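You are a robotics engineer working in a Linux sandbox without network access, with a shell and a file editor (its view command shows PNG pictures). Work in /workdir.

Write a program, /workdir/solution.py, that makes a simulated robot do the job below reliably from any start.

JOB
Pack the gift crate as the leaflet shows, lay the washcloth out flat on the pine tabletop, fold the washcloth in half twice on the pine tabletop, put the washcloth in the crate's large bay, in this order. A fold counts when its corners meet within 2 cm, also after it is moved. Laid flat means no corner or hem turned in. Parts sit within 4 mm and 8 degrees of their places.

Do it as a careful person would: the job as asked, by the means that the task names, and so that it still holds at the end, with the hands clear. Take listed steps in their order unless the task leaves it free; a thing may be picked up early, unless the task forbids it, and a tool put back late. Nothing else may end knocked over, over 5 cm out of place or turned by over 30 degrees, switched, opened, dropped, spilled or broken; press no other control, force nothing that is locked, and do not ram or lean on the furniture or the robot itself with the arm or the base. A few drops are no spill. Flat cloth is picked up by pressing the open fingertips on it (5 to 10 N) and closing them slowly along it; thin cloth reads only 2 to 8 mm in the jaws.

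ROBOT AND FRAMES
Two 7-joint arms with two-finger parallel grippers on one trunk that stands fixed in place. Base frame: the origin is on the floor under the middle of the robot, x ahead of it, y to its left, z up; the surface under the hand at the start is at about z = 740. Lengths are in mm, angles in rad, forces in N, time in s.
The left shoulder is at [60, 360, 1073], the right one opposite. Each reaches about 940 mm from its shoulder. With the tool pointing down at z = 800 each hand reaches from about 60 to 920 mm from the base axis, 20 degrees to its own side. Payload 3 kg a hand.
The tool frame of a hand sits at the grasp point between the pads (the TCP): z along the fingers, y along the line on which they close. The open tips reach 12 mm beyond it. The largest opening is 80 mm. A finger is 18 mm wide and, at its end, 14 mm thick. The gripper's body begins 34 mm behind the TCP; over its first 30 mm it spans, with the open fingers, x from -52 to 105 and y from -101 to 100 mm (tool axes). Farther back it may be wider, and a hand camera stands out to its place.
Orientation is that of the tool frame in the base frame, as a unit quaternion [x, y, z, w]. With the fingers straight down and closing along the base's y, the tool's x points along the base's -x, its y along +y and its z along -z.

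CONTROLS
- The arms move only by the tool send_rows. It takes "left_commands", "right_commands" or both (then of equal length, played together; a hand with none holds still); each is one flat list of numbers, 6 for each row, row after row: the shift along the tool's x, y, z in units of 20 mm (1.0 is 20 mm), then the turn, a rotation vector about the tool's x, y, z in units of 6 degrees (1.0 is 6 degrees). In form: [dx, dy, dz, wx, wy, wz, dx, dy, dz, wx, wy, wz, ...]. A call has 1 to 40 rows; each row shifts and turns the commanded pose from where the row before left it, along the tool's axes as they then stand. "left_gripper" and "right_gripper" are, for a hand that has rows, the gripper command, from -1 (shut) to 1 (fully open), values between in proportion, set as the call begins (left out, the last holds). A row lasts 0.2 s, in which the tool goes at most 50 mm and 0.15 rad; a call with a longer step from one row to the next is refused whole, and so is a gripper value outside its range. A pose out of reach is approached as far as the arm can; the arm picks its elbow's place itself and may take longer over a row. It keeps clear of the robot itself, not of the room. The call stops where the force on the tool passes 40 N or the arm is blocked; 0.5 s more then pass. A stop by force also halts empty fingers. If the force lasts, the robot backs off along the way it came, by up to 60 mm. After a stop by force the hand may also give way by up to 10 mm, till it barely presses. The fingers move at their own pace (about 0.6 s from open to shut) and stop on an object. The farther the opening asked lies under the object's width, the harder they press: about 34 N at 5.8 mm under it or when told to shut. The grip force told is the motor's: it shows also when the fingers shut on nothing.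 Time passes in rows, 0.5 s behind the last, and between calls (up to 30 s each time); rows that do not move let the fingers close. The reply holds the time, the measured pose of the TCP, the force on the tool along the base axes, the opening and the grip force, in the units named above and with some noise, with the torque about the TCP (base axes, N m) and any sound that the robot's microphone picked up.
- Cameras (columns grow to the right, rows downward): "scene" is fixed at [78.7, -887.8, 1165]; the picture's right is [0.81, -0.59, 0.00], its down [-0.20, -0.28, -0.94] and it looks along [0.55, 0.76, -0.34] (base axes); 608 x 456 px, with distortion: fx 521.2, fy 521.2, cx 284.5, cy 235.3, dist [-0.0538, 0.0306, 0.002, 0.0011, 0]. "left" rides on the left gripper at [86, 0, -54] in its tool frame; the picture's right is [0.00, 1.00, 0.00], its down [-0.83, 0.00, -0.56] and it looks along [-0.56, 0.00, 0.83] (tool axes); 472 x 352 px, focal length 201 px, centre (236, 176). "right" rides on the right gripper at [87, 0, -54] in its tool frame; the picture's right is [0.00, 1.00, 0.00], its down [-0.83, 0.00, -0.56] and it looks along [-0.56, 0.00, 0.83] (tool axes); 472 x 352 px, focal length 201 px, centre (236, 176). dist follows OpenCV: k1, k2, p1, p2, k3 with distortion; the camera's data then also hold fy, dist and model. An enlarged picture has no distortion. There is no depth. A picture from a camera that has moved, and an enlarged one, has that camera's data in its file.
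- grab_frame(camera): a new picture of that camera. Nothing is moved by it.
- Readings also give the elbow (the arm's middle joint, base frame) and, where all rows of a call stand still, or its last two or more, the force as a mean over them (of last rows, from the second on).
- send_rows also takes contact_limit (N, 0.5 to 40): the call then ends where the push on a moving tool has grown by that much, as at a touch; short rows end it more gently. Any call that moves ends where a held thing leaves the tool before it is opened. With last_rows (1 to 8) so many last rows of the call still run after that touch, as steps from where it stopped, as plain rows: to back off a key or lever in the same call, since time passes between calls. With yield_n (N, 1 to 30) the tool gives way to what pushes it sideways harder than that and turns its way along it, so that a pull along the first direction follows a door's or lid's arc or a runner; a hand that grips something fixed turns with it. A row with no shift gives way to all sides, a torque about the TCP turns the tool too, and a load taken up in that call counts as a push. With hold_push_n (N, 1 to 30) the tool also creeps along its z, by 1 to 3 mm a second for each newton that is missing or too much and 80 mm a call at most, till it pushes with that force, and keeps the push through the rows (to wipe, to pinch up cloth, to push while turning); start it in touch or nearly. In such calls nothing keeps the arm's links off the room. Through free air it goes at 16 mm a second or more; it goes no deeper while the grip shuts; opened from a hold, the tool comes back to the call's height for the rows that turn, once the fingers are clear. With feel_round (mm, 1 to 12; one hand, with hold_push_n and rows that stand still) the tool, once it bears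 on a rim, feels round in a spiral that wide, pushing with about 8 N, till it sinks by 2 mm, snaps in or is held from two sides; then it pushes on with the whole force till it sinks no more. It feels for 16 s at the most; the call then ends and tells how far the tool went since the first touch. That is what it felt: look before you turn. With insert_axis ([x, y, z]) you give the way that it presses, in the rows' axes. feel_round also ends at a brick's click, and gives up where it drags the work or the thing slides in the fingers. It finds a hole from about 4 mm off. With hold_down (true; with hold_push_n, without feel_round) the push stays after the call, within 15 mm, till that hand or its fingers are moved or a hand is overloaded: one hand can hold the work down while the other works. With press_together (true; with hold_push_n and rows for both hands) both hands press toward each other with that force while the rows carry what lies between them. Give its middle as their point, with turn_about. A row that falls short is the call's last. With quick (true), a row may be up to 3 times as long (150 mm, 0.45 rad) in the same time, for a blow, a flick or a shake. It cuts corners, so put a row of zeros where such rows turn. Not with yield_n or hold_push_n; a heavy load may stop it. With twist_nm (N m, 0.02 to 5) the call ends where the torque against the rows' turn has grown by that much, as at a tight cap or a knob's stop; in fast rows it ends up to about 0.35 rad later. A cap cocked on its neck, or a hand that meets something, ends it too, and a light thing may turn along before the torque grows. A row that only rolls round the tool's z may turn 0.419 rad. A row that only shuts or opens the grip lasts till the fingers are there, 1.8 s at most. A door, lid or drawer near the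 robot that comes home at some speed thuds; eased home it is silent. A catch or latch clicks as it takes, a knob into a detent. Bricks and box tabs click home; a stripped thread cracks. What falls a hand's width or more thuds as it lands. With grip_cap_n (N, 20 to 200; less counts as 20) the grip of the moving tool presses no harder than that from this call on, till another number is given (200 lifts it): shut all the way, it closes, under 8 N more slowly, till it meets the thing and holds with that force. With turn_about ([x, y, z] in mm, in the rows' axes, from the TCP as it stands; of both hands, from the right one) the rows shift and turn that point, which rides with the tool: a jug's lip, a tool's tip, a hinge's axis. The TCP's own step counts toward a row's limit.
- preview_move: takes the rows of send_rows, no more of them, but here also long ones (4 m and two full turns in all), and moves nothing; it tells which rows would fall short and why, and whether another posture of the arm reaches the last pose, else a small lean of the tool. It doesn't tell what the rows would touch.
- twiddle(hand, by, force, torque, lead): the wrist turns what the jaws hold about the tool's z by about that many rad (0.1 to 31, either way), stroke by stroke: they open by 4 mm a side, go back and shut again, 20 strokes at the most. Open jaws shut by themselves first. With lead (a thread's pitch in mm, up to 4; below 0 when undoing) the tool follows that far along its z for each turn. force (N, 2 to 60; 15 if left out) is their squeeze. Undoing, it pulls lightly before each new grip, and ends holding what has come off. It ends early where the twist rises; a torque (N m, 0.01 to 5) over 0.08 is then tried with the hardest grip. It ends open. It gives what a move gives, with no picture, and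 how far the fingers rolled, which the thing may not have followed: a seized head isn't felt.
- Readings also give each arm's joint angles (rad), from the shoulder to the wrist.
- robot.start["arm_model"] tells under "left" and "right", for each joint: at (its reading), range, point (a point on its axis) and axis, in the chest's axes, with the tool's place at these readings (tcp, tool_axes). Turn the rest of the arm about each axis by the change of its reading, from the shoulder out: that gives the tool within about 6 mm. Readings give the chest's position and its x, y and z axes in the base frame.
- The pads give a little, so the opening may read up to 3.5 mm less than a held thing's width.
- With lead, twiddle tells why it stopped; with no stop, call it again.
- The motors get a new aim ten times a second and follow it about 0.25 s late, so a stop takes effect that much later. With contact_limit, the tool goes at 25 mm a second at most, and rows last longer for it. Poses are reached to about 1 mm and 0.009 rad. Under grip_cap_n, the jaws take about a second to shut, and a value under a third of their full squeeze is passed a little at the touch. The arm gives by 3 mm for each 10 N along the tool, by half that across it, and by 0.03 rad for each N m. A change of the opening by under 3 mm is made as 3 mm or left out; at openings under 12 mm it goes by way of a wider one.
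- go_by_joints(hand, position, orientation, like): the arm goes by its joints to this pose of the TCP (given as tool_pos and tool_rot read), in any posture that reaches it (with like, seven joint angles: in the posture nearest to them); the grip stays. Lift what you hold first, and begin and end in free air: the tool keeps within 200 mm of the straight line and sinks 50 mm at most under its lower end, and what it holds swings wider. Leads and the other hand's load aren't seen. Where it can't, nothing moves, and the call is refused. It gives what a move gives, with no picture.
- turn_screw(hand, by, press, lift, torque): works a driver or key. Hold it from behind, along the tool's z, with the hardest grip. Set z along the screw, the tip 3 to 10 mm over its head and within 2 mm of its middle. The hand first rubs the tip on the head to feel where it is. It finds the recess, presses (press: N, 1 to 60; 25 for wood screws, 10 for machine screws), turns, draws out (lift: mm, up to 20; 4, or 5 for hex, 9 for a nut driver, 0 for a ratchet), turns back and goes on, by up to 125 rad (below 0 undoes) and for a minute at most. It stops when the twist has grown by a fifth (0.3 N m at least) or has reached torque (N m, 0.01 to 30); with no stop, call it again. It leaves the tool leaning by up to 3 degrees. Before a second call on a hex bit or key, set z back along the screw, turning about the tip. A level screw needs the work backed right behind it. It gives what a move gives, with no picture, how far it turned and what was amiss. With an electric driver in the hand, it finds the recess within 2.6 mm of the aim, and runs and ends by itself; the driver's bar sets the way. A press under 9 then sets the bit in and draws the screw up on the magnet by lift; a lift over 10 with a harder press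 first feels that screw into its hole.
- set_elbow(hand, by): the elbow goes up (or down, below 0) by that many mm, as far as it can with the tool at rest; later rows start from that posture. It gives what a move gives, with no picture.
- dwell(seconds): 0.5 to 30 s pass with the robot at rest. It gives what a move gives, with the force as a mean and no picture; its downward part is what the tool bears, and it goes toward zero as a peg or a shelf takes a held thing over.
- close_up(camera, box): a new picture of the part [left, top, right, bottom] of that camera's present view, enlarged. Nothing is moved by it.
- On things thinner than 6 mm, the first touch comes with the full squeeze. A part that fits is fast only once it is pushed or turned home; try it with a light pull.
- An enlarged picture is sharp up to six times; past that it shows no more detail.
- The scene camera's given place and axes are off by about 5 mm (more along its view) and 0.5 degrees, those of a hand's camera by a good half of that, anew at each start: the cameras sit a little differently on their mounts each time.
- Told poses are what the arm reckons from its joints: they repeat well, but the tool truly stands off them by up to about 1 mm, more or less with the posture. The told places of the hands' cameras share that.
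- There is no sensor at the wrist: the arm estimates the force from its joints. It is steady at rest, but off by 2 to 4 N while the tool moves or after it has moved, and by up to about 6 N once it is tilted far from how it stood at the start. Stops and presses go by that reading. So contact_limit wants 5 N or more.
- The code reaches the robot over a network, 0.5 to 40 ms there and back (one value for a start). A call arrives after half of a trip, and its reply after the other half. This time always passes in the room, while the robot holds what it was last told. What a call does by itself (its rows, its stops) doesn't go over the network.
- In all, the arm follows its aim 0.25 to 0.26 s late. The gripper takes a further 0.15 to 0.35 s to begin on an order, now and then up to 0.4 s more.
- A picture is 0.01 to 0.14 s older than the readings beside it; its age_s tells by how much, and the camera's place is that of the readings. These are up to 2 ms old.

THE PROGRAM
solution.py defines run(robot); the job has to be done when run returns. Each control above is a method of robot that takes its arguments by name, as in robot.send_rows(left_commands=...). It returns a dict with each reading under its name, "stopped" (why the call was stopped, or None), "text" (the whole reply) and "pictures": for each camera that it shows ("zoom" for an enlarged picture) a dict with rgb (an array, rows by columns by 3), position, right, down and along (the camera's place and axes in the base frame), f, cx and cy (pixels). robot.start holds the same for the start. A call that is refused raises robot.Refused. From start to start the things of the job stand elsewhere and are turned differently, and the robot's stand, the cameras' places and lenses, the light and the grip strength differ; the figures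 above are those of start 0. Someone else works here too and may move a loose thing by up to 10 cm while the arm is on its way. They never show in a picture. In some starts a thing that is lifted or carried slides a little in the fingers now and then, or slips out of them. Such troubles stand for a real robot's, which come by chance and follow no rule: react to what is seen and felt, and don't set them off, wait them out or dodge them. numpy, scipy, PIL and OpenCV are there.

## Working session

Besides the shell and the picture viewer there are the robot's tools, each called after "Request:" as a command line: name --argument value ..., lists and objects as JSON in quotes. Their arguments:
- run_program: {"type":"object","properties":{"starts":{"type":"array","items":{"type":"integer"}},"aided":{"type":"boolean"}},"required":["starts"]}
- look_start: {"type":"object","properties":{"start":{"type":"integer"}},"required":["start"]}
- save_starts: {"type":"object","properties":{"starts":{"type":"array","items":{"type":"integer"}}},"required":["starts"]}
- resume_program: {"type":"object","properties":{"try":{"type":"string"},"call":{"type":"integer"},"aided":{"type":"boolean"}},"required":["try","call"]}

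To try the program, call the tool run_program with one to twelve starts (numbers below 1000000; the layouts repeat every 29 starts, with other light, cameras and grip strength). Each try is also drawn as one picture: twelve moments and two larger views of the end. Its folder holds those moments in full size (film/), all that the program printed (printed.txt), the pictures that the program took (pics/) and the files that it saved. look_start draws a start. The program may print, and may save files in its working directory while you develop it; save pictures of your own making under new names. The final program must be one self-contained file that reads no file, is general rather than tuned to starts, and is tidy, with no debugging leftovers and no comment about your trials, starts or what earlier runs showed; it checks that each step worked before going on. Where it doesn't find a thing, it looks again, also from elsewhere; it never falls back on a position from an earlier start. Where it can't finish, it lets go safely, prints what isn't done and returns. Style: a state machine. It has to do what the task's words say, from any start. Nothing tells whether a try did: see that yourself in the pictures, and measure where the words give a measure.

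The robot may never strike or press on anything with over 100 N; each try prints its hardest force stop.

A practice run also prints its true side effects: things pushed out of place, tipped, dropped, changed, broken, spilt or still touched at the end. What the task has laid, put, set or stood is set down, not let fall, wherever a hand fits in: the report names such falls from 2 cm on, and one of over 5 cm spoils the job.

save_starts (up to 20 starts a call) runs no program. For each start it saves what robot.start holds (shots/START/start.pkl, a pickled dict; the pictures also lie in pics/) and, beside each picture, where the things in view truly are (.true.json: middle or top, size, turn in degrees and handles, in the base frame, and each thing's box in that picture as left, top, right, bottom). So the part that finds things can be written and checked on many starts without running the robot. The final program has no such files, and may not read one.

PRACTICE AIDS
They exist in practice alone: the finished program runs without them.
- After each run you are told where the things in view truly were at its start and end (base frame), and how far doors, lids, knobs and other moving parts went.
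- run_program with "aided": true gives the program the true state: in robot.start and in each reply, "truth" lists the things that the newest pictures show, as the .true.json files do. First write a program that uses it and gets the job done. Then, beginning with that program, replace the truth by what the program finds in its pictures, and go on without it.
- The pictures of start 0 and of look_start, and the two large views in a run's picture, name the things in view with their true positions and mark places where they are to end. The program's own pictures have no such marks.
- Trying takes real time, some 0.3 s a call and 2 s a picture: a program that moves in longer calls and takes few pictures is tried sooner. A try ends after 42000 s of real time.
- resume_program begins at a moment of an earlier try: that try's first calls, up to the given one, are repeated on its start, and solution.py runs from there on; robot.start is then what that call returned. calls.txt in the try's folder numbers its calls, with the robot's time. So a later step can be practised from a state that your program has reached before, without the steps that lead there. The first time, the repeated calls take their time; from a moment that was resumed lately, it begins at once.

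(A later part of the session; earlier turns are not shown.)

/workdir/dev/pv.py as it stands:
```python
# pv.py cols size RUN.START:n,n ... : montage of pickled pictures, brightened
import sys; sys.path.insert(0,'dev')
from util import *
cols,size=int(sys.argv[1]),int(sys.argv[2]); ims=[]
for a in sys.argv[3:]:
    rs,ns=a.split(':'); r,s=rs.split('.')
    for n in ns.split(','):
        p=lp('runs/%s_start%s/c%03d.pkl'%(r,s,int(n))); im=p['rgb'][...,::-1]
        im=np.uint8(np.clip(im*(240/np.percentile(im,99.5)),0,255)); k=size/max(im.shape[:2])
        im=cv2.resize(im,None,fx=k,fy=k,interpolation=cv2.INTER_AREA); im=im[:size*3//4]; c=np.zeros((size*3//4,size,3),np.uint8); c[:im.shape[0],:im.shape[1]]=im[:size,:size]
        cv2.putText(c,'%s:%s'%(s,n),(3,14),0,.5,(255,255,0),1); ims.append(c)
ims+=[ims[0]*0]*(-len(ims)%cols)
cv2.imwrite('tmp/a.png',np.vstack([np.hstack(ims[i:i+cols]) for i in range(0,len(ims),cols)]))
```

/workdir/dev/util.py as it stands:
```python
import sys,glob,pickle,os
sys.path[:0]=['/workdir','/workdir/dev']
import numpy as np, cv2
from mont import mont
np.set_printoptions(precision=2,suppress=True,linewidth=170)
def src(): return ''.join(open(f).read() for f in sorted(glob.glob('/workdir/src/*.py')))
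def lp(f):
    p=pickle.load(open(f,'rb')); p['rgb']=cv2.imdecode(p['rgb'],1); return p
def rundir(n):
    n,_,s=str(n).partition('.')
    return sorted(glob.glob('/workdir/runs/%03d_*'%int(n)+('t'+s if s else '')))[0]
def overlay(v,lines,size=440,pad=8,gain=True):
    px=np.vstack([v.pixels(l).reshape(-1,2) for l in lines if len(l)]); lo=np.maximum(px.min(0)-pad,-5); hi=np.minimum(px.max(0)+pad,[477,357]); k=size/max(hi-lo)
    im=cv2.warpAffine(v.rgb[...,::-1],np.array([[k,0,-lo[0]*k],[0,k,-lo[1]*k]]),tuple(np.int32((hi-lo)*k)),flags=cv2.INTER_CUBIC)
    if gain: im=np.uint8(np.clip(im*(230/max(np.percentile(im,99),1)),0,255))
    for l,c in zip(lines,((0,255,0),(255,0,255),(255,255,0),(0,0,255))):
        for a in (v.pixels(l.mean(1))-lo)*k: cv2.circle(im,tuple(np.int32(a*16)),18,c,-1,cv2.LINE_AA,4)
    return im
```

```bash
cd /workdir; cat src/e_scene.py; cat src/d_plan.py; ls runs/056_start24 runs/056_start24/film | head -60
```

```text
# ---------------------------------------------------------------- what is known of the table

Sign = collections.namedtuple("Sign", "sure weight spot posture")       # of a part; from 1 on it is beyond doubt


class Scene:
    """What has been seen so far, and the moves that keep clear of it."""
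    REST_POSES = {"left": Pose(at((450, 380), 320), 0, (-14, 0)), "right": Pose(at((420, -560), 300), 20)}
    LOOKOUTS = (620, -120), (690, -20), (540, -220), (690, -260), (540, 20)
    CLOSE = 190.0       # from how far a close look is taken

    def __init__(self, arms):
        self.arms, self.parts = arms, leaflet_parts()
        self.crate, self.divider = Crate(self.parts), self.parts[0]
        self.table = self.leaflet = None
        self.rest = []      # on which the divider stood
        self.white = {hand: np.zeros(3) for hand in HANDS}
        self.calibrated = set()

    def loose(self, but=None):
        return [part for part in self.parts
                if not part.packed and part.spot is not None and but not in (part, part.posture)]

    def fixtures(self):
        found = [body for body in (self.table, self.leaflet, *self.rest) if body]
        return found if self.crate.spot is None else found + self.crate.solids() + self.crate.contents()

    def bodies(self, but=None):
        return self.fixtures() + [solid for part in self.loose(but) for solid in part.posture.solids(part.spot)]

    def screens(self, hand, but=None):
        """What may hide an edge from a hand's camera."""
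        return ([Gripper(self.arms.pose(hand), self.arms.gap(hand))] + self.crate.contents(but)
                + [solid for part in self.loose(but) for solid in part.posture.solids(part.spot)])

    def travel(self, hand, goal, load=(), **options):
        """Take a hand, and the points of its load, to a pose over everything that is in the way."""
        skin = np.vstack([Gripper.skin(round(self.arms.gap(hand))), np.reshape(load, (-1, 3))])
        bodies = self.bodies(but=options.pop("but", None))
        for _ in range(4):      # the arm may fall a little short on the way and still reach the goal
            way = route(self.arms.pose(hand), goal, skin, bodies) if bodies else [goal]
            stopped = self.arms.move({hand: way}, **options)
            if stopped != "out of reach":
                break
        if stopped:
            raise Trouble(f"the {hand} hand was stopped on its way: {stopped}")

    def park(self, hand):
        if np.linalg.norm(self.arms.pose(hand).pos - self.REST_POSES[hand].pos) > 20:
            self.travel(hand, self.REST_POSES[hand])
            self.arms.relax(hand)

    def viewpoint(self, hand, target, turn, distance, pitch):
        """The pose from which to look at the target; `turn` is the hand's yaw from the direction of its arm."""
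        yaw = bearing(target - SHOULDER[hand]) + (turn if hand == "right" else -turn)
        return viewing_pose(hand, target, yaw, distance, pitch)

    def view_of(self, hand, points, turn, distance, pitch=0.0, aside=(0.0, 0.0)):
        """Go and take a picture of the points."""
        self.park(other(hand))
        self.travel(hand, self.viewpoint(hand, np.mean(points, 0) + np.r_[aside, 0.0], turn, distance, pitch),
                    gap=80, rest=1)
        return self.arms.look(hand, points)

    def find_crate(self, attempt):
        """Look over the table from one place after another until the insert shows; once known, it does not go far."""
        grid = Grid((330, -480), (960, 380), 2.0)
        near = not self.calibrated or np.linalg.norm(grid.xy - self.crate.spot[:2], axis=-1) < 140
        self.park("left")
        for xy in np.roll(self.LOOKOUTS, -attempt, 0):
            self.travel("right", Pose(at(xy, 340)), gap=80)
            self.arms.relax("right")
            view = self.arms.look("right")
            spot = self.crate.find(view, grid, near)
            if spot is not None:
                self.crate.spot = spot
                return view
        raise Trouble("the crate is nowhere to be seen")

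    def calibrate(self, hand):
        """Learn how the hand's camera sits on its mount, and what white looks like to it."""
        views, screens = [], []
        for turn, distance, aside in ((-30, 220, (-30, 50)), (0, 200, (0, -110)), (90, 220, (-110, 0)),
                                      (180, 200, (-20, 60)), (180, 220, (-30, -100))):
            aside = np.multiply(aside, (1, 1 if hand == "right" else -1))
            views.append(self.view_of(hand, self.crate.insert_hull(), turn, distance, aside=aside))
            screens.append(self.screens(hand))
        spot, mount, share = self.crate.calibrate(views, screens)
        if share < 0.6:
            raise Trouble("the pictures of the crate do not agree")
        seam = placed(strokes([(98, -85, Crate.INSERT), (98, 85, Crate.INSERT)]), spot)
        insert = np.median([view.sample(seam, tones(view)).reshape(-1, 3) for view in views], (0, 1))
        self.white[hand] = insert * [0, 1, 1] + [0.0, -0.05, 0.1]       # the insert is a little warmer than white
        self.crate.spot, self.arms.mount[hand] = spot, mount
        self.calibrated.add(hand)

    def find_bounds(self, views):
        """The table's edges and the leaflet, from where the pine ends."""
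        x, y = self.crate.spot[:2]
        views = views + [self.view_of("right", rectangle((x + 110, y + 20), (200, 200), TABLE_Z), 75, 320)]
        palettes = [colours(view, self.white["right"]) for view in views]

        def edge(low, high, axis, sign, colour="pine", slant=None):
            grid = Grid(low, high, 2.0)
            points = grid.level(0.0)
            if slant:
                points[..., 2] += (points[..., 0] - slant) / Leaflet.SLANT
            shown = mosaic(views, [np.ones_like(palette[colour]) for palette in palettes], points)
            share = mosaic(views, [palette[colour] for palette in palettes], points).sum(1 - axis)
            seen = shown.sum(1 - axis) > 10
            places = np.moveaxis(grid.xy, axis, 0)[seen, 0, axis]
            place, rise = border(places, sign * share[seen] / shown.sum(1 - axis)[seen]) if seen.any() else (0, 0)
            if rise < 0.15:
                raise Trouble("an edge of the table or the leaflet does not show")
            return place

        near = edge((x - 350, y - 300), (x - 120, y + 400), 0, 1)
        right = edge((near + 20, y - 520), (near + 330, y - 200), 1, 1)
        left = edge((near + 20, y + 300), (near + 450, y + 650), 1, -1)
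        foot = edge((x + 90, right + 50), (x + 330, right + 230), 0, -1)
        end = edge((foot + 25, right + 300), (foot + 70, right + 600), 1, -1, "white", foot)
        self.table, self.leaflet = Table(near, right, left), Leaflet(foot, end)

    def sight_left_edge(self, aside):
        """Measure the table's left edge closely, since the fingers will work right beside it."""
        self.travel("left", self.REST_POSES["left"].shifted(aside), gap=80, rest=1)
        self.arms.relax("left")
        line = strokes([at((self.table.near + ahead, self.table.left), -2.0) for ahead in (20, 380)], 10.0)
        view = self.arms.look("left", line[:, 0], 20.0)
        shift, share = fit_outline([(view, tones(view), line)], lambda trial, _, own: own + (0, trial[0], 0),
                                   [0.0], (30, 10, 4, 2), 30.0)
        if share < 0.55:
            raise Trouble("the table's left edge does not show")
        self.table.left += shift[0]

    def sight_crate(self, hand, reach=4.0, load=()):
        """Measure the crate anew from where the hand is; returns whether it stands within `reach` of where it stood."""
        view = self.arms.look(hand, self.crate.insert_hull())
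        spot, share = self.crate.measure(view, lambda part: self.screens(hand, but=part) + list(load), reach)
        if share > 0.45:
            self.crate.spot = spot
        return share > 0.45

    def floors(self, grid, part):
        """The heights at which a loose part may stand, each with where on the grid."""
        points = grid.level(0.0)
        own = own_frame(points, self.crate.spot)[..., :2]
        beside = self.table.holds(grid.xy) & (box_distance(own, Crate.HALF) > 5) & (self.leaflet.distance(points) > 0)
        if isinstance(part, Divider):
            return [(part.REST, beside), (Crate.INSERT + 3, box_distance(own - (96, 0), (45, 70)) < 0),
                    (Crate.FLOOR, box_distance(own - Crate.BAY, (30, 30)) < 0)]
        sunk = np.any([box_distance(own - middle, half, rounding) < 9 - min(part.half)
                       for middle, half, rounding in self.crate.pockets()], 0)
        return [(0.0, beside), (Crate.FLOOR, box_distance(own - Crate.BAY, Crate.BAY_HALF) < -5), (part.seat[3], sunk),
                (Crate.INSERT, (box_distance(own - (98, 0), (60, 98)) < 0) & ~sunk)]

    def free_spots(self, part, in_bay=False, count=8):
        """Spots in the large bay, or on the table to the crate's right, that are far from everything but the part."""
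        table, bay = self.table, placed(np.r_[Crate.BAY, 0.0], self.crate.spot)[:2]
        grid = Grid(bay - 50, bay + 51, 10.0) if in_bay else Grid(
            (table.near + 60, table.right + 60), (self.leaflet.foot, self.crate.spot[1] - Crate.HALF[1]), 10.0)
        room = clearance(grid.level(10.0), [body for body in self.bodies(but=part) if body is not table])
        spots = []
        while len(spots) < count and room.max() > 38:
            xy = grid.xy.reshape(-1, 2)[np.argmax(room)]
            room[np.linalg.norm(grid.xy - xy, axis=-1) < 45] = 0
            spots.append(np.r_[xy, self.crate.spot[2], Crate.FLOOR * in_bay])
        return spots

    def nearer_hand(self, xy):
        return "left" if xy[1] > self.crate.spot[1] + Crate.HALF[1] else "right"

    def survey(self, beside=-245.0):
        """Two pictures of the table to one side of the crate, what colours they show, and the grid that they cover."""
        middle = self.crate.spot[:2] + (-20, beside)
        hand = self.nearer_hand(middle)
        area = np.vstack([rectangle(middle, (215, 135), TABLE_Z + up) for up in (0, 50)])
        views = [self.view_of(hand, area, 80 * (beside < 0), 340, -15, (aside, 0)) for aside in (60, -70)]
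        palettes = [colours(view, self.white[hand]) for view in views]
        return views, palettes, Grid(middle - (290, 200), middle + (290, 200), 2.0)

    def search(self, part, postures, views, palettes, grid):
        """The best sign of the part on the grid, in any of these postures."""
        far = 0.0 if part.spot is None else np.linalg.norm(grid.xy - part.spot[:2], axis=-1)
        signs = [Sign(0.0, 0.0, None, part)]
        for posture, (floor, allowed) in itertools.product(postures, self.floors(grid, part)):
            score, spot = posture.find(views, palettes, grid, floor, allowed * (1 - 0.35 * ramp(far, 110, 150)))
            if score > 0.6:
                spot, share = posture.measure(views, spot)
                signs.append(Sign(min(score, share / posture.sure_share), score * share, spot, posture))
        return max(signs, key=lambda sign: sign.weight)

    def find_parts(self):
        """Look for the loose parts to the crate's right, in it and to its left, till all are found beyond doubt."""
        if self.divider.upset and not self.divider.packed:
            self.find_fallen()
        best = {part: Sign(0.0, 0.0, None, part) for part in self.parts
                if not part.packed and not isinstance(part.posture, FallenDivider)}
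        last = next(iter(best)).spot
        for beside in sorted((-245.0, 0.0, 240.0),
                             key=lambda y: y if last is None else abs(self.crate.spot[1] + y - last[1])):
            pictures = self.survey(beside)
            for part in [part for part in best if best[part].sure < 1]:
                sign = self.search(part, [part] if part.spot is None else part.postures(), *pictures)
                best[part] = max(best[part], sign, key=lambda sign: sign.sure)
            if all(sign.sure >= 1 for sign in best.values()):
                break
        for part, sign in best.items():
            if sign.sure < 0.6:
                raise Trouble(f"the {part.name} is nowhere to be seen")
            part.upset |= part.spot is not None and np.linalg.norm((sign.spot - part.spot)[:2]) > 6
            if part.upset or part.spot is None:
                part.spot, part.posture = sign.spot, sign.posture
        for part in best:
            if part.upset and not isinstance(part, Divider):
                self.examine(part)
            part.upset = False

    def close_views(self, hand, area):
        views = [self.view_of(hand, area, turn, self.CLOSE, pitch) for turn, pitch in ((170, 0), (60, 25), (0, 0))]
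        return views, [colours(view, self.white[hand]) for view in views]

    def find_fallen(self):
        """See whether the divider lies on its side near where it last was, and how."""
        divider, fallen, last = self.divider, FallenDivider(self.divider), self.divider.spot
        views, palettes, _ = self.survey(last[1] - self.crate.spot[1])
        grid = Grid(last[:2] - 190, last[:2] + 190, 2.0)
        guesses = [guess for view, palette in zip(views, palettes) for guess in fallen.guesses(view, palette, grid)]
        spot, share = fallen.measure(views, palettes, guesses)
        if share > 0.55:
            spot, share = fallen.measure(*self.close_views("right", fallen.placed(divider.hull(15.0), spot)), [spot])
        divider.posture, divider.spot = (fallen, spot) if share > 0.62 else (divider, last[:4])

    def examine(self, part):
        """Look closely at a part that may have fallen over, to learn how it stands or lies."""
        hand, reach = self.nearer_hand(part.spot), part.posture.radius + 12
        area = np.vstack([placed(rectangle((0, 0), (reach, reach), up), part.spot) for up in (0, part.posture.height)])
        views, palettes = self.close_views(hand, area)
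        grid = Grid(part.spot[:2] - reach - 20, part.spot[:2] + reach + 20, 2.0)
        sign = self.search(part, part.postures(), views, palettes, grid)
        if sign.sure < 0.6:
            raise Trouble(f"the {part.name} does not show from near by")
        part.spot, part.posture = sign.spot, sign.posture
        if isinstance(part, Ball):
            self.examine_ball(part, hand, area, views)

    def examine_ball(self, ball, hand, area, views):
        """Its band tells its axis, and seen along the band its flat foot shows in the outline."""
        def slant(stance):
            pose = self.viewpoint(hand, area.mean(0), stance[0], self.CLOSE, stance[1])
            free = clearance(pose.place(Gripper.skin(80)), self.bodies()).min() > 14 and reach_left(hand, pose) > 0
            return abs(unit(pose.place(CAMERA) - middle) @ axis) if free else 1.0

        middle = placed(UP * ball.DOME, ball.spot)
        middle, _ = ball.fit_body(views, middle, ball.band_axis(views, middle))
        axis = ball.band_axis(views, middle)
        if axis[2] < np.cos(np.radians(ball.steady)):
            turn, pitch = min(itertools.product(range(-90, 181, 15), (0, 10, 20, 30)), key=slant)
            side = self.view_of(hand, area, turn, self.CLOSE, pitch)
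            axis = max((axis, -axis), key=lambda way: ball.fit_body([side], middle, way)[1])
            middle, _ = ball.fit_body(views + [side], middle, axis)
            ball.posture = ToppledBall(ball, np.degrees(np.arccos(axis[2])))
            ball.spot = np.r_[middle[:2], bearing(axis), ball.spot[3]]


# ---------------------------------------------------------------- planning grips and ways

def grip_pose(part, spot, yaw, pitch):
    along = part.grip_along * abs(heading(yaw - spot[2])[0])
    return Pose(placed((along, 0, part.grip_height), spot), yaw, heading(yaw) * pitch)


Grip = collections.namedtuple("Grip", "cost pose gap")


def grips_at(hand, part, spot, bodies, plays=(16.0, 7.0), pitches=None, grips=None):
    """The grips that fit at a spot, by pitch and width. The jaws open wider by the first play that fits."""
    bodies = [body for body in bodies if body.distance(at(spot, 30.0)) < 240.0]
    found = {}
    for pitch, (turn, width, cost) in itertools.product(pitches or part.pitches, grips or part.grips):
        for yaw in allowed_yaws(hand, spot, spot[2] + turn, margin=max(14.0, abs(pitch) - 30)):
            pose = grip_pose(part, spot, yaw, pitch)
            spare = min(reach_left(hand, pose), reach_left(hand, pose.shifted(UP * 90)))
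            for play in plays if spare >= 0 else ():
                skin = Gripper.skin(width + play, play)
                room = np.min(clearance(pose.place(skin), bodies) / np.where(skin[:, 2] > -34, 1.0, 2.5))
                if room > 0.5:
                    risk = 30 * np.exp(-room / 2.5) + 6 * np.exp(-spare / 8) + 1.5 * (plays[0] - play)
                    total = cost + risk + abs(pitch) / 10
                    found.setdefault((pitch, width), []).append(Grip(total, pose, width + play))
                    break
    return found


class Transfer:
    """How one hand takes a part and how it leaves it; the last transfer of a part brings it to its seat."""
    SEAT_PLAY = 5.0
    HAND_COSTS = {"right": 0.0, "left": 6.0}

    def __init__(self, hand, part, goal, kind, take, leave, final=False):
        self.hand, self.part, self.start, self.goal, self.final = hand, part, part.spot, goal, final
        self.pitch, self.width = kind
        self.take, self.take_gap, self.leave, self.leave_gap = take.pose, take.gap, leave.pose, leave.gap
        self.cost = self.HAND_COSTS[hand] + take.cost + leave.cost + abs(self.take.yaw - self.leave.yaw) / 90

    @classmethod
    def level(cls, part, spots, bodies, final=False):
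        """The ways of bringing a part to one of the spots as it stands or lies."""
        snug = {"plays": [cls.SEAT_PLAY]} if final else {}
        for hand in HANDS:
            takes = grips_at(hand, part, part.spot, bodies)
            for spot in spots if takes else ():
                leaves = grips_at(hand, part, spot, bodies, pitches={pitch for pitch, _ in takes}, **snug)
                for kind in takes.keys() & leaves.keys():
                    for take, leave in itertools.product(takes[kind], leaves[kind]):
                        turn = leave.pose.yaw - take.pose.yaw
                        if part is part.upright or abs(wrap(turn - spot[2] + part.spot[2])) < 1:
                            yield cls(hand, part, spot, kind, take, leave, final)

    @classmethod
    def righting(cls, toppled, start, spots, bodies, tilt=0.0):
        """The ways of leaving a toppled part at this tilt on one of the spots, by a turn about the jaws' line."""
        part = toppled.upright
        for hand, (turn, width, _) in itertools.product(HANDS, toppled.grips[:2]):
            sense, round_about = (-1 if turn else 1), [(yaw, width, 0.0) for yaw in range(0, 360, 20)]
            takes = grips_at(hand, toppled, start, bodies, grips=[(turn, width, 0.0)])
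            turns = [(kind, pitch, short) for kind in takes for pitch in range(-85, 50, 5)
                     if -3 < (short := toppled.tilt - tilt - sense * (pitch - kind[0])) < (3 if tilt else part.steady)]
            for spot in spots if turns else ():
                leaves = grips_at(hand, part, spot, bodies, pitches={pitch for _, pitch, _ in turns}, grips=round_about)
                for kind, pitch, short in turns:
                    for take, leave in itertools.product(takes[kind], leaves.get((pitch, width), ())):
                        yield cls(hand, toppled, spot, kind, take,
                                  leave._replace(cost=leave.cost + 8 * abs(short) / part.steady))


class Hold:
    """How a part sits in a hand: its own frame in the tool's."""

    def __init__(self, rot, pos):
        self.rot, self.pos = rot, pos

    @classmethod
    def of(cls, spot, pose):
        return cls(pose.rot.T @ about_z(spot[2]), pose.rot.T @ (at(spot, spot[3]) - pose.pos))

    @classmethod
    def by(cls, point, camera, fingers):
        """The hold with the TCP at a point of the part, and the tool's x and z along these of its directions."""
        rot = np.array([camera, np.cross(fingers, camera), fingers], float)
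        return cls(rot, -rot @ point)

    def in_tool(self, points):
        return np.asarray(points, float) @ self.rot.T + self.pos

    def pose_in(self, turn, origin, yaw_near):
        """The tool pose that gives the part's own frame this turn and origin."""
        rot = turn @ self.rot.T
        return Pose.from_matrix(origin - rot @ self.pos, rot, yaw_near)

    def pose_for(self, spot, yaw_near):
        """The tool pose that stands the part upright at the spot."""
        return self.pose_in(about_z(spot[2]), at(spot, spot[3]), yaw_near)


def route(start, goal, skin, bodies, room=14.0):
    """Waypoints that go up, across at the lowest height that leaves room, and down."""
    ends = [start.pos[2] - TABLE_Z, goal.pos[2] - TABLE_Z]
    count = int(np.linalg.norm(goal.pos - start.pos) / 12 + abs(goal.yaw - start.yaw) / 7) + 2
    for height in np.arange(min(ends), max(max(ends), 300.0) + 20.0, 20.0):
        a, b = start.raised_to(max(height, ends[0])), goal.raised_to(max(height, ends[1]))
        if all(clearance(a.toward(b, share).place(skin), bodies).min() > room for share in np.linspace(0, 1, count)):
            break
    return [a] * bool(height > ends[0]) + [b] * bool(height > ends[1]) + [goal]
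runs/056_start24:
c004.pkl
c005.pkl
c007.pkl
c009.pkl
c011.pkl
c013.pkl
c015.pkl
c017.pkl
c019.pkl
c021.pkl
c024.pkl
c026.pkl
c028.pkl
c030.pkl
c032.pkl
c035.pkl
c037.pkl
c039.pkl
c047.pkl
c048.pkl
c050.pkl
c051.pkl
c053.pkl
c055.pkl
c057.pkl
c059.pkl
c061.pkl
c063.pkl
c065.pkl
c067.pkl
c068.pkl
c070.pkl
c071.pkl
c073.pkl
c075.pkl
c077.pkl
c079.pkl
c081.pkl
c083.pkl
c085.pkl
c087.pkl
c088.pkl
c090.pkl
c091.pkl
c093.pkl
c095.pkl
c097.pkl
c099.pkl
c101.pkl
c103.pkl
c105.pkl
c107.pkl
c108.pkl
c110.pkl
c111.pkl
c113.pkl
c115.pkl
c117.pkl
c119.pkl
```

```bash
cd /workdir; python3 dev/pv.py 3 520 056.24:53,55,57 056.19:53,55,57; grep -E 'DROPPED' runs/056_start{19,24}/printed.txt; grep -n 'class Divider' -A150 src/c_things.py | head -190
```

```text
runs/056_start19/printed.txt:DROPPED 0.29 {'name': 'crate divider', 'centre': [584.0, -292.0, 759.0], 'size': [194.0, 5.0, 52.0], 'yaw': 25.0, 'tilt': 87, 'foot_top_z': [742.0, 776.0]}
runs/056_start24/printed.txt:DROPPED 0.23 {'name': 'crate divider', 'centre': [727.0, -229.0, 761.0], 'size': [194.0, 5.0, 52.0], 'yaw': -9.0, 'tilt': 90, 'foot_top_z': [759.0, 764.0]}
282:class Divider(Part):
283-    half, radius, height, grip_height, squeeze, grip_n = (97.0, 2.5), 97.0, 52.0, 46.0, 5.0, 30
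284-    grips = (0, 5.0, 0.0), (180, 5.0, 0.0)
285-    yaws = tuple(range(-90, 90, 3))
286-    pitches = 0.0, -10.0, 10.0, -20.0
287-    sure_score, sure_share = 0.4, 0.5
288-    REST = 5.0          # how high its rest holds it
289-    SHOULDER = 35.0
290-    PROFILE = (97, 0), (97, SHOULDER), (38, SHOULDER), (26, 52), (-26, 52), (-38, SHOULDER), (-97, SHOULDER), (-97, 0)
291-
292-    def pattern(self):
293-        return ((12, "brown", patch((96, 2), 0, (-99, 0), 0.3)), (27, "brown", patch((96, 2), 0, (-99, 0), 0.5)),
294-                (47, "brown", patch((30, 2), 0, (-99, 0), 0.2)), (16, "brown", patch((85, 12), 0, (15, 23), -0.7)))
295-
296-    def find(self, views, palettes, grid, floor, likelihood):
297-        """Shadow hides its colour in places, so its outline is then tried all round the best match."""
298-        score, spot = super().find(views, palettes, grid, floor, likelihood)
299-        shifts = Grid((-48, -15), (49, 16), 1.5).level(-TABLE_Z).reshape(-1, 3) @ about_z(spot[2]).T
300-        turned = [spot + (0, 0, yaw, 0) for yaw in np.arange(-12.0, 12.1, 1.2)]
301-        fits = 0.0
302-        for view in views:
303-            outline, slopes = self.outline(own_frame(view.pos, spot)), edge_directions(tones(view)[..., 0], 0.006)
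304-            fits = fits + np.array([edge_fits(view, slopes, placed(outline, trial), shifts) for trial in turned])
305-        turn, shift = np.unravel_index(np.argmax(fits), fits.shape)
306-        return score, turned[turn] + np.r_[shifts[shift], 0.0]
307-
308-    def solids(self, spot):
309-        return [Solid(spot, (0, 0), (half, 2.5), top) for half, top in ((97, self.SHOULDER), (36, 44), (30, 52))]
310-
311-    def rest(self):
312-        """The plate with a pair of posts at each end that it stands on."""
313-        spot = np.r_[self.spot[:3], 0.0]
314-        return [Solid(spot, (0, 0), (70, 20), self.REST)] + [Solid(spot, (x, 0), (8, 14), 19.0) for x in (-57, 57)]
315-
316-    def outline(self, eye):
317-        """From the side its near face shows; from above, both edges of the near shoulder and of the tab."""
318-        def face(y, profile):
319-            return strokes([(x, y, z) for x, z in profile], trim=1.5)
320-
321-        if abs(eye[1]) > 0.1 * eye[2]:
322-            return face(2.5 * np.sign(eye[1]), self.PROFILE)
323-        profile = np.array(self.PROFILE) * [np.sign(eye[0]), 1]
324-        return np.vstack([face(y, level) for y in (-2.5, 2.5) for level in (profile[1:3], profile[3:5])])
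325-
326-
327-class Toppled(Part):
328-    """A part that has fallen over. Its frame stands under its middle, with x toward the part's top."""
329-    yaws = tuple(range(0, 360, 10))
330-    pitches = tuple(range(-60, 35, 5))
331-
332-    def __init__(self, part, tilt=90.0):
333-        self.upright, self.name, self.tilt, self.sure_score = part, part.name, tilt, 0.9 * part.sure_score
334-        self.half, self.height = (part.height / 2, part.half[0]), 2 * part.half[1]
335-        self.radius, self.foot = np.hypot(*self.half), np.array([-self.half[0], 0.0, self.height / 2])
336-        self.grips = [(turn, 2 * part.half[0], 0.0) for turn in (0, 180)]
337-        self.grips += [(turn, part.height, 6.0) for turn in (90, 270) if part.height < 64]
338-        self.grip_along, self.grip_height = part.grip_height - self.half[0], part.lying_grip
339-
340-    @property
341-    def spot(self):
342-        return self.upright.spot
343-
344-    @spot.setter
345-    def spot(self, spot):
346-        self.upright.spot = spot
347-
348-    def pattern(self):
349-        return self.upright.lying_pattern()
350-
351-    def solids(self, spot):
352-        return [Solid(spot, (0, 0), self.half, self.height)]
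353-
354-    def outline(self, eye):
355-        return np.roll(self.upright.outline(np.roll(eye - self.foot, -1)), 1, -1) + self.foot
356-
357-
358-class ToppledBall(Toppled):
359-    yaws = (0.0,)
360-
361-    def __init__(self, ball, tilt):
362-        super().__init__(ball, tilt)
363-        self.grip_along = 0.0
364-        self.grips += [(turn, 49.0, 8.0) for turn in range(0, 360, 30) if turn % 90]
365-
366-    def solids(self, spot):
367-        return self.upright.solids(spot)
368-
369-    def outline(self, eye):
370-        up, ahead = heading(self.tilt)
371-        return silhouette(self.upright.body((ahead, 0.0, up)) + UP * Ball.DOME, eye, 0.0)
372-
373-
374-class FallenDivider:
375-    """The divider on its side, mostly aslant across something. Its spot is its middle, with its roll and pitch too."""
376-    half, height = (97.0, 35.0), 30.0
377-    MIDDLE = UP * Divider.SHOULDER / 2
378-
379-    def __init__(self, divider):
380-        self.upright, self.name = divider, divider.name
381-
382-    @classmethod
383-    def frame(cls, spot):
384-        """The divider's own frame as a turn and an origin; its y points down."""
385-        rot = Rotation.from_euler("xyz", (spot[4] - 90, spot[5], spot[2]), degrees=True).as_matrix()
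386-        return rot, at(spot, spot[3]) - rot @ cls.MIDDLE
387-
388-    def placed(self, points, spot):
389-        rot, origin = self.frame(spot)
390-        return np.asarray(points, float) @ rot.T + origin
391-
392-    def solids(self, spot):
393-        return [Solid(spot, (0, 0), self.half, self.height)]
394-
395-    def long_edges(self, xy):
396-        """Weights that average along its foot and its top."""
397-        along, up = np.abs(xy[..., 0]), xy[..., 1] + self.MIDDLE[2]
398-        top = np.interp(along, (26, 38), (Divider.height, Divider.SHOULDER))
399-        weights = (np.exp(-(up / 3) ** 2) + np.exp(-((up - top) / 3) ** 2)) * (along < self.half[0])
400-        return weights / weights.sum()
401-
402-    def guesses(self, view, palette, grid, count=3):
403-        """Rough spots at which the picture shows a brown strip between straight edges."""
404-        points = grid.level(self.height)
405-        brown = mosaic([view], [palette["brown"]], points)
406-        images = np.moveaxis(view.sample(points, tones(view, 1.0)), -1, 0)[:2]
407-        slopes = np.array([edge_directions(image, 0.012) for image in images]) * view.shows(points)[..., None]
408-        matches = []
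409-        for yaw in range(0, 360, 4):
410-            lines = np.mean(np.abs(slopes @ heading(yaw + 90)) - np.abs(slopes @ heading(yaw)), 0).astype(np.float32)
411-            matches.append(match(grid, [(lines, self.long_edges), (brown, patch((94, 14), 0, (-99, 0), 0.6)),
412-                                        (brown, patch((97, 17), 0, (3, 11), -0.3))], 110, [yaw]))
413-        scores = np.array([score for _, score in matches])
414-        peaks = np.flatnonzero(scores == ndimage.maximum_filter1d(scores, 5, mode="wrap"))
415-        return [np.r_[matches[k][0], self.height, 0.0, 0.0] for k in peaks[np.argsort(-scores[peaks])[:count]]]
416-
417-    def measure(self, views, palettes, guesses):
418-        """The best fit that any of the guesses leads to, at one slant or another, and its share of the outline."""
419-        images, face = [tones(view) for view in views], strokes([(-90, -2.5, 17), (90, -2.5, 17)])
420-
421-        def fit(spot, reaches):
422-            rot, origin = self.frame(spot)
423-            sights = [(view, image, self.upright.outline((view.pos - origin) @ rot))
424-                      for view, image in zip(views, images)]
425-            spot, share = fit_outline(sights, lambda trial, _, own: self.placed(own, trial), spot, reaches, [12.0] * 6)
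426-            brown = max(mosaic([view], [palette["brown"]], self.placed(face, spot)).mean()
427-                        for view, palette in zip(views, palettes))
428-            return spot, share * ramp(brown, 0.25, 0.5) * (np.abs(spot[4:]).max() < 42 and 0 < spot[3] < 55)
429-
430-        slants = (0, 0, 0), (-15, 0, 0), (0, 0, -14), (0, 0, 14), (-15, -25, 0), (-15, 25, 0)
431-        fits = [fit(guess + np.r_[0, 0, 0, slant], (12.0, 7.0, 3.0)) for guess in guesses for slant in slants]
432-        return fit(max(fits, key=lambda found: found[1])[0], (6.0, 3.5, 2.0))Traceback (most recent call last):
  File "/workdir/dev/pv.py", line 8, in <module>
    p=lp('runs/%s_start%s/c%03d.pkl'%(r,s,int(n))); im=p['rgb'][...,::-1]
  File "/workdir/dev/util.py", line 8, in lp
    p=pickle.load(open(f,'rb')); p['rgb']=cv2.imdecode(p['rgb'],1); return p
                  ~~~~^^^^^^^^
FileNotFoundError: [Errno 2] No such file or directory: 'runs/056_start19/c053.pkl'
```

View /workdir/tmp/a.png

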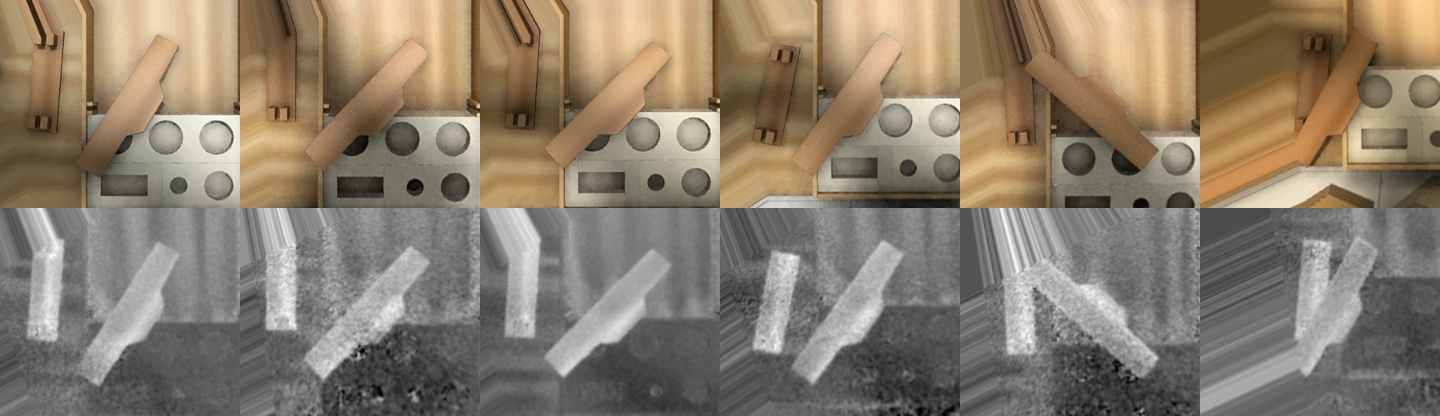

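```bash
cd /workdir; ls runs/056_start19 | tr '\n' ' ' | cut -c1-500; echo; python3 dev/pv.py 3 520 056.24:57,59,61 056.19:56,58,60 || python3 dev/pv.py 3 520 056.24:57,59,61; head -c 1500 runs/056_start24/printed.txt; cat dev/r4.py | head -40; ls dev
```

```text
c004.pkl c005.pkl c007.pkl c009.pkl c011.pkl c013.pkl c015.pkl c017.pkl c019.pkl c021.pkl c024.pkl c026.pkl c028.pkl c030.pkl c032.pkl c036.pkl c038.pkl c040.pkl c048.pkl c049.pkl c051.pkl c052.pkl c054.pkl c056.pkl c058.pkl c060.pkl c062.pkl c064.pkl c066.pkl c068.pkl c069.pkl c071.pkl c072.pkl c074.pkl c076.pkl c078.pkl c080.pkl c082.pkl c084.pkl c086.pkl c088.pkl c089.pkl c091.pkl c092.pkl c094.pkl c096.pkl c098.pkl c100.pkl c102.pkl c104.pkl c106.pkl c108.pkl c109.pkl c111.pkl c112.pkl c114.

  #1 t1.8 L[6] [449.8,380.6,1059.6] y-0.1 l[-13.8,-0.4] F[0.8,-1.0,2.4] g79.9 n0 
        cloth [[683,337,744],[599,265,743],[686,71,743],[771,261,743]] 0.37 795.0 
  #2 t3.3 L[0] [449.5,381.0,1059.5] y-0.2 l[-13.6,-0.4] F[0.9,0.1,1.2] g79.9 n0 hand=left position=[449.8,380.6,1059.6] like=[-0.493,-0.321,0.45,2.405,0.0,1.297,-0.024] orientation=[0.001,0.993,-0.004,-0.12]
  #3 t5.8 R[6] [620.3,-121.1,1080.2] y-0.0 l[0.0,0.0] F[-0.1,-0.1,0.8] g79.9 n0 
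  #4 grab_frame {'camera': 'right'}
  #5 grab_frame {'camera': 'left'}
  #6 t10.4 R[6] [734.1,-27.9,933.7] y-3.1 l[0.1,-0.1] F[-2.0,-1.1,-0.8] g79.9 n0 
  #7 close_up {'camera': 'right', 'box': [61, 62, 301, 207]}
  #8 t12.1 R[5] [769.0,-182.6,915.3] y14.1 l[0.1,0.0] F[-1.3,0.3,0.3] g79.9 n0 
  #9 close_up {'camera': 'right', 'box': [214, 21, 472, 221]}
  #10 t15.5 R[14] [634.0,-64.6,933.9] y116.0 l[0.1,-0.1] F[1.0,0.5,0.7] g79.9 n0 
  #11 close_up {'camera': 'right', 'box': [17, 0, 264, 188]}
  #12 t18.5 R[12] [711.9,-26.4,915.0] y206.9 l[-0.1,-0.1] F[-1.9,-0.6,1.1] g79.9 n0 
  #13 close_up {'camera': 'right', 'box': [164, 0, 447, 220]}
  #14 t20.1 R[5] [706.9,-181.9,934.1] y195.3 l[0.1,0.1] F[-2.3,0.1,-1.3] g79.9 n0 
  #15 close_up {'camera': 'right', 'box': [0, 0, 287, 165]}
CAL [656.4 -74.8  -0.    0. ] [ 1.4  0.1 -1.1] [ 0.   0.2 -0.1] 0.99
  #16 t24.4 R[17] [700.7,-276.0,1029.6] y83.5 l[-1.6,-14.8] F[-0.8,0.6,0.7] g79.9 n0 
  #17 close_up {'camera': 'right', 'box': [101, 0, 445, 216]}
  #18 t25.8 R[4] [570.4,-275.8,1029.5] yimport sys; sys.path.insert(0,'dev')
from util import *
exec(src())
import time
def load(d):
    s=pickle.load(open(d+'/state.pkl','rb')); S=Scene(None); S.crate.spot=s['crate']; S.table=Table(**s['table']); S.leaflet=Leaflet(**s['leaflet']); S.white=s['white']
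    S.rest=[Solid(**r) for r in s['rest']]
    for p,q in zip(S.parts,s['spots']): p.spot=q
    V=[View(lp(f),s['mount']['right']) for f in sorted(glob.glob(d+'/c*.pkl'))[-7:]]
    return s,S,V
def one(d):
    s,S,V=load(d); t=s['truth']; F=FallenDivider(S.parts[0]); c=np.array(t['centre']); t0=time.process_time()
    views=V[:2] if c[1]<S.crate.spot[1]-100 else V[2:4]; grid=Grid(c[:2]-170,c[:2]+190,2.0)
    G=sum((F.guesses(v,colours(v,S.white['right']),grid,3) for v in views),[]); f,sh=F.measure(views,[colours(v,S.white['right']) for v in views],G)
    good=''.join('+' if np.linalg.norm(g[:2]-c[:2])<30 and abs(wrap(g[2]-t['yaw'],180))<9 else '.' for g in G)
    f2,sh2=F.measure(V[4:],[colours(v,S.white['right']) for v in V[4:]],[f])
    S.divider.spot=f2; S.divider.posture=F; H=Handover(S); P=list(H.pinches()); b=min(P,key=lambda p:p.cost,default=None); good+=' n%d %s'%(len(P),b and (round(b.cost),b.end,(-b.hold.rot.T@b.hold.pos).round()[:2],round(b.pose.yaw),b.pose.lean.round(),b.gap))
    return '%s t%d %s %.2f err %s | %s %.2f err %s cpu %.0f'%(d[-7:],t['tilt'],good,sh,(F.placed([(0,0,26)],f)[0]-c).round(),f2.round(),sh2,(F.placed([(0,0,26)],f2)[0]-c).round(1),time.process_time()-t0),f2
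if __name__=='__main__':
    from multiprocessing import Pool
    D=[os.path.dirname(f) for f in sorted(glob.glob('runs/055_*/state.pkl'))]
    R=Pool(2).map(one,D)
    for o,_ in R: print(o)
    pickle.dump({d:f for d,(_,f) in zip(D,R)},open('tmp/fallen.pkl','wb'))
base0.py
cl.py
dry.py
ed.py
fake.py
fv.py
g1.py
g2.py
g3.py
g4.py
g5.py
g6.py
g7.py
g8.py
g9.py
geo.py
h1.py
h10.py
h2.py
h3.py
h4.py
h5.py
h6.py
h7.py
h8.py
h9.py
hook.py
i1.py
i2.py
i3.py
i4.py
i5.py
i6.py
i7.py
i8.py
j1.py
k1.py
k2.py
le.py
le2.py
le3.py
lg.sh
m1.py
m2.py
m3.py
m4.py
n1.py
n2.py
n3.py
n4.py
p1.py
p2.py
pv.py
q1.py
q2.py
q3.py
q4.py
q5.py
q6.py
r1.py
r2.py
r3.py
r4.py
r5.py
s1.sh
s2.sh
s3.sh
sh.py
sum.sh
sv.py
trace.py
tro.sh
util.py
v1.py
v10.py
v2.py
v3.py
v4.py
v5.py
v6.py
v7.py
v8.py
v9.py
x1.py
x10.py
x11.py
x2.py
x3.py
x4.py
x5.py
x6.py
x7.py
x8.py
x9.py
xlib.py
xv.sh
```

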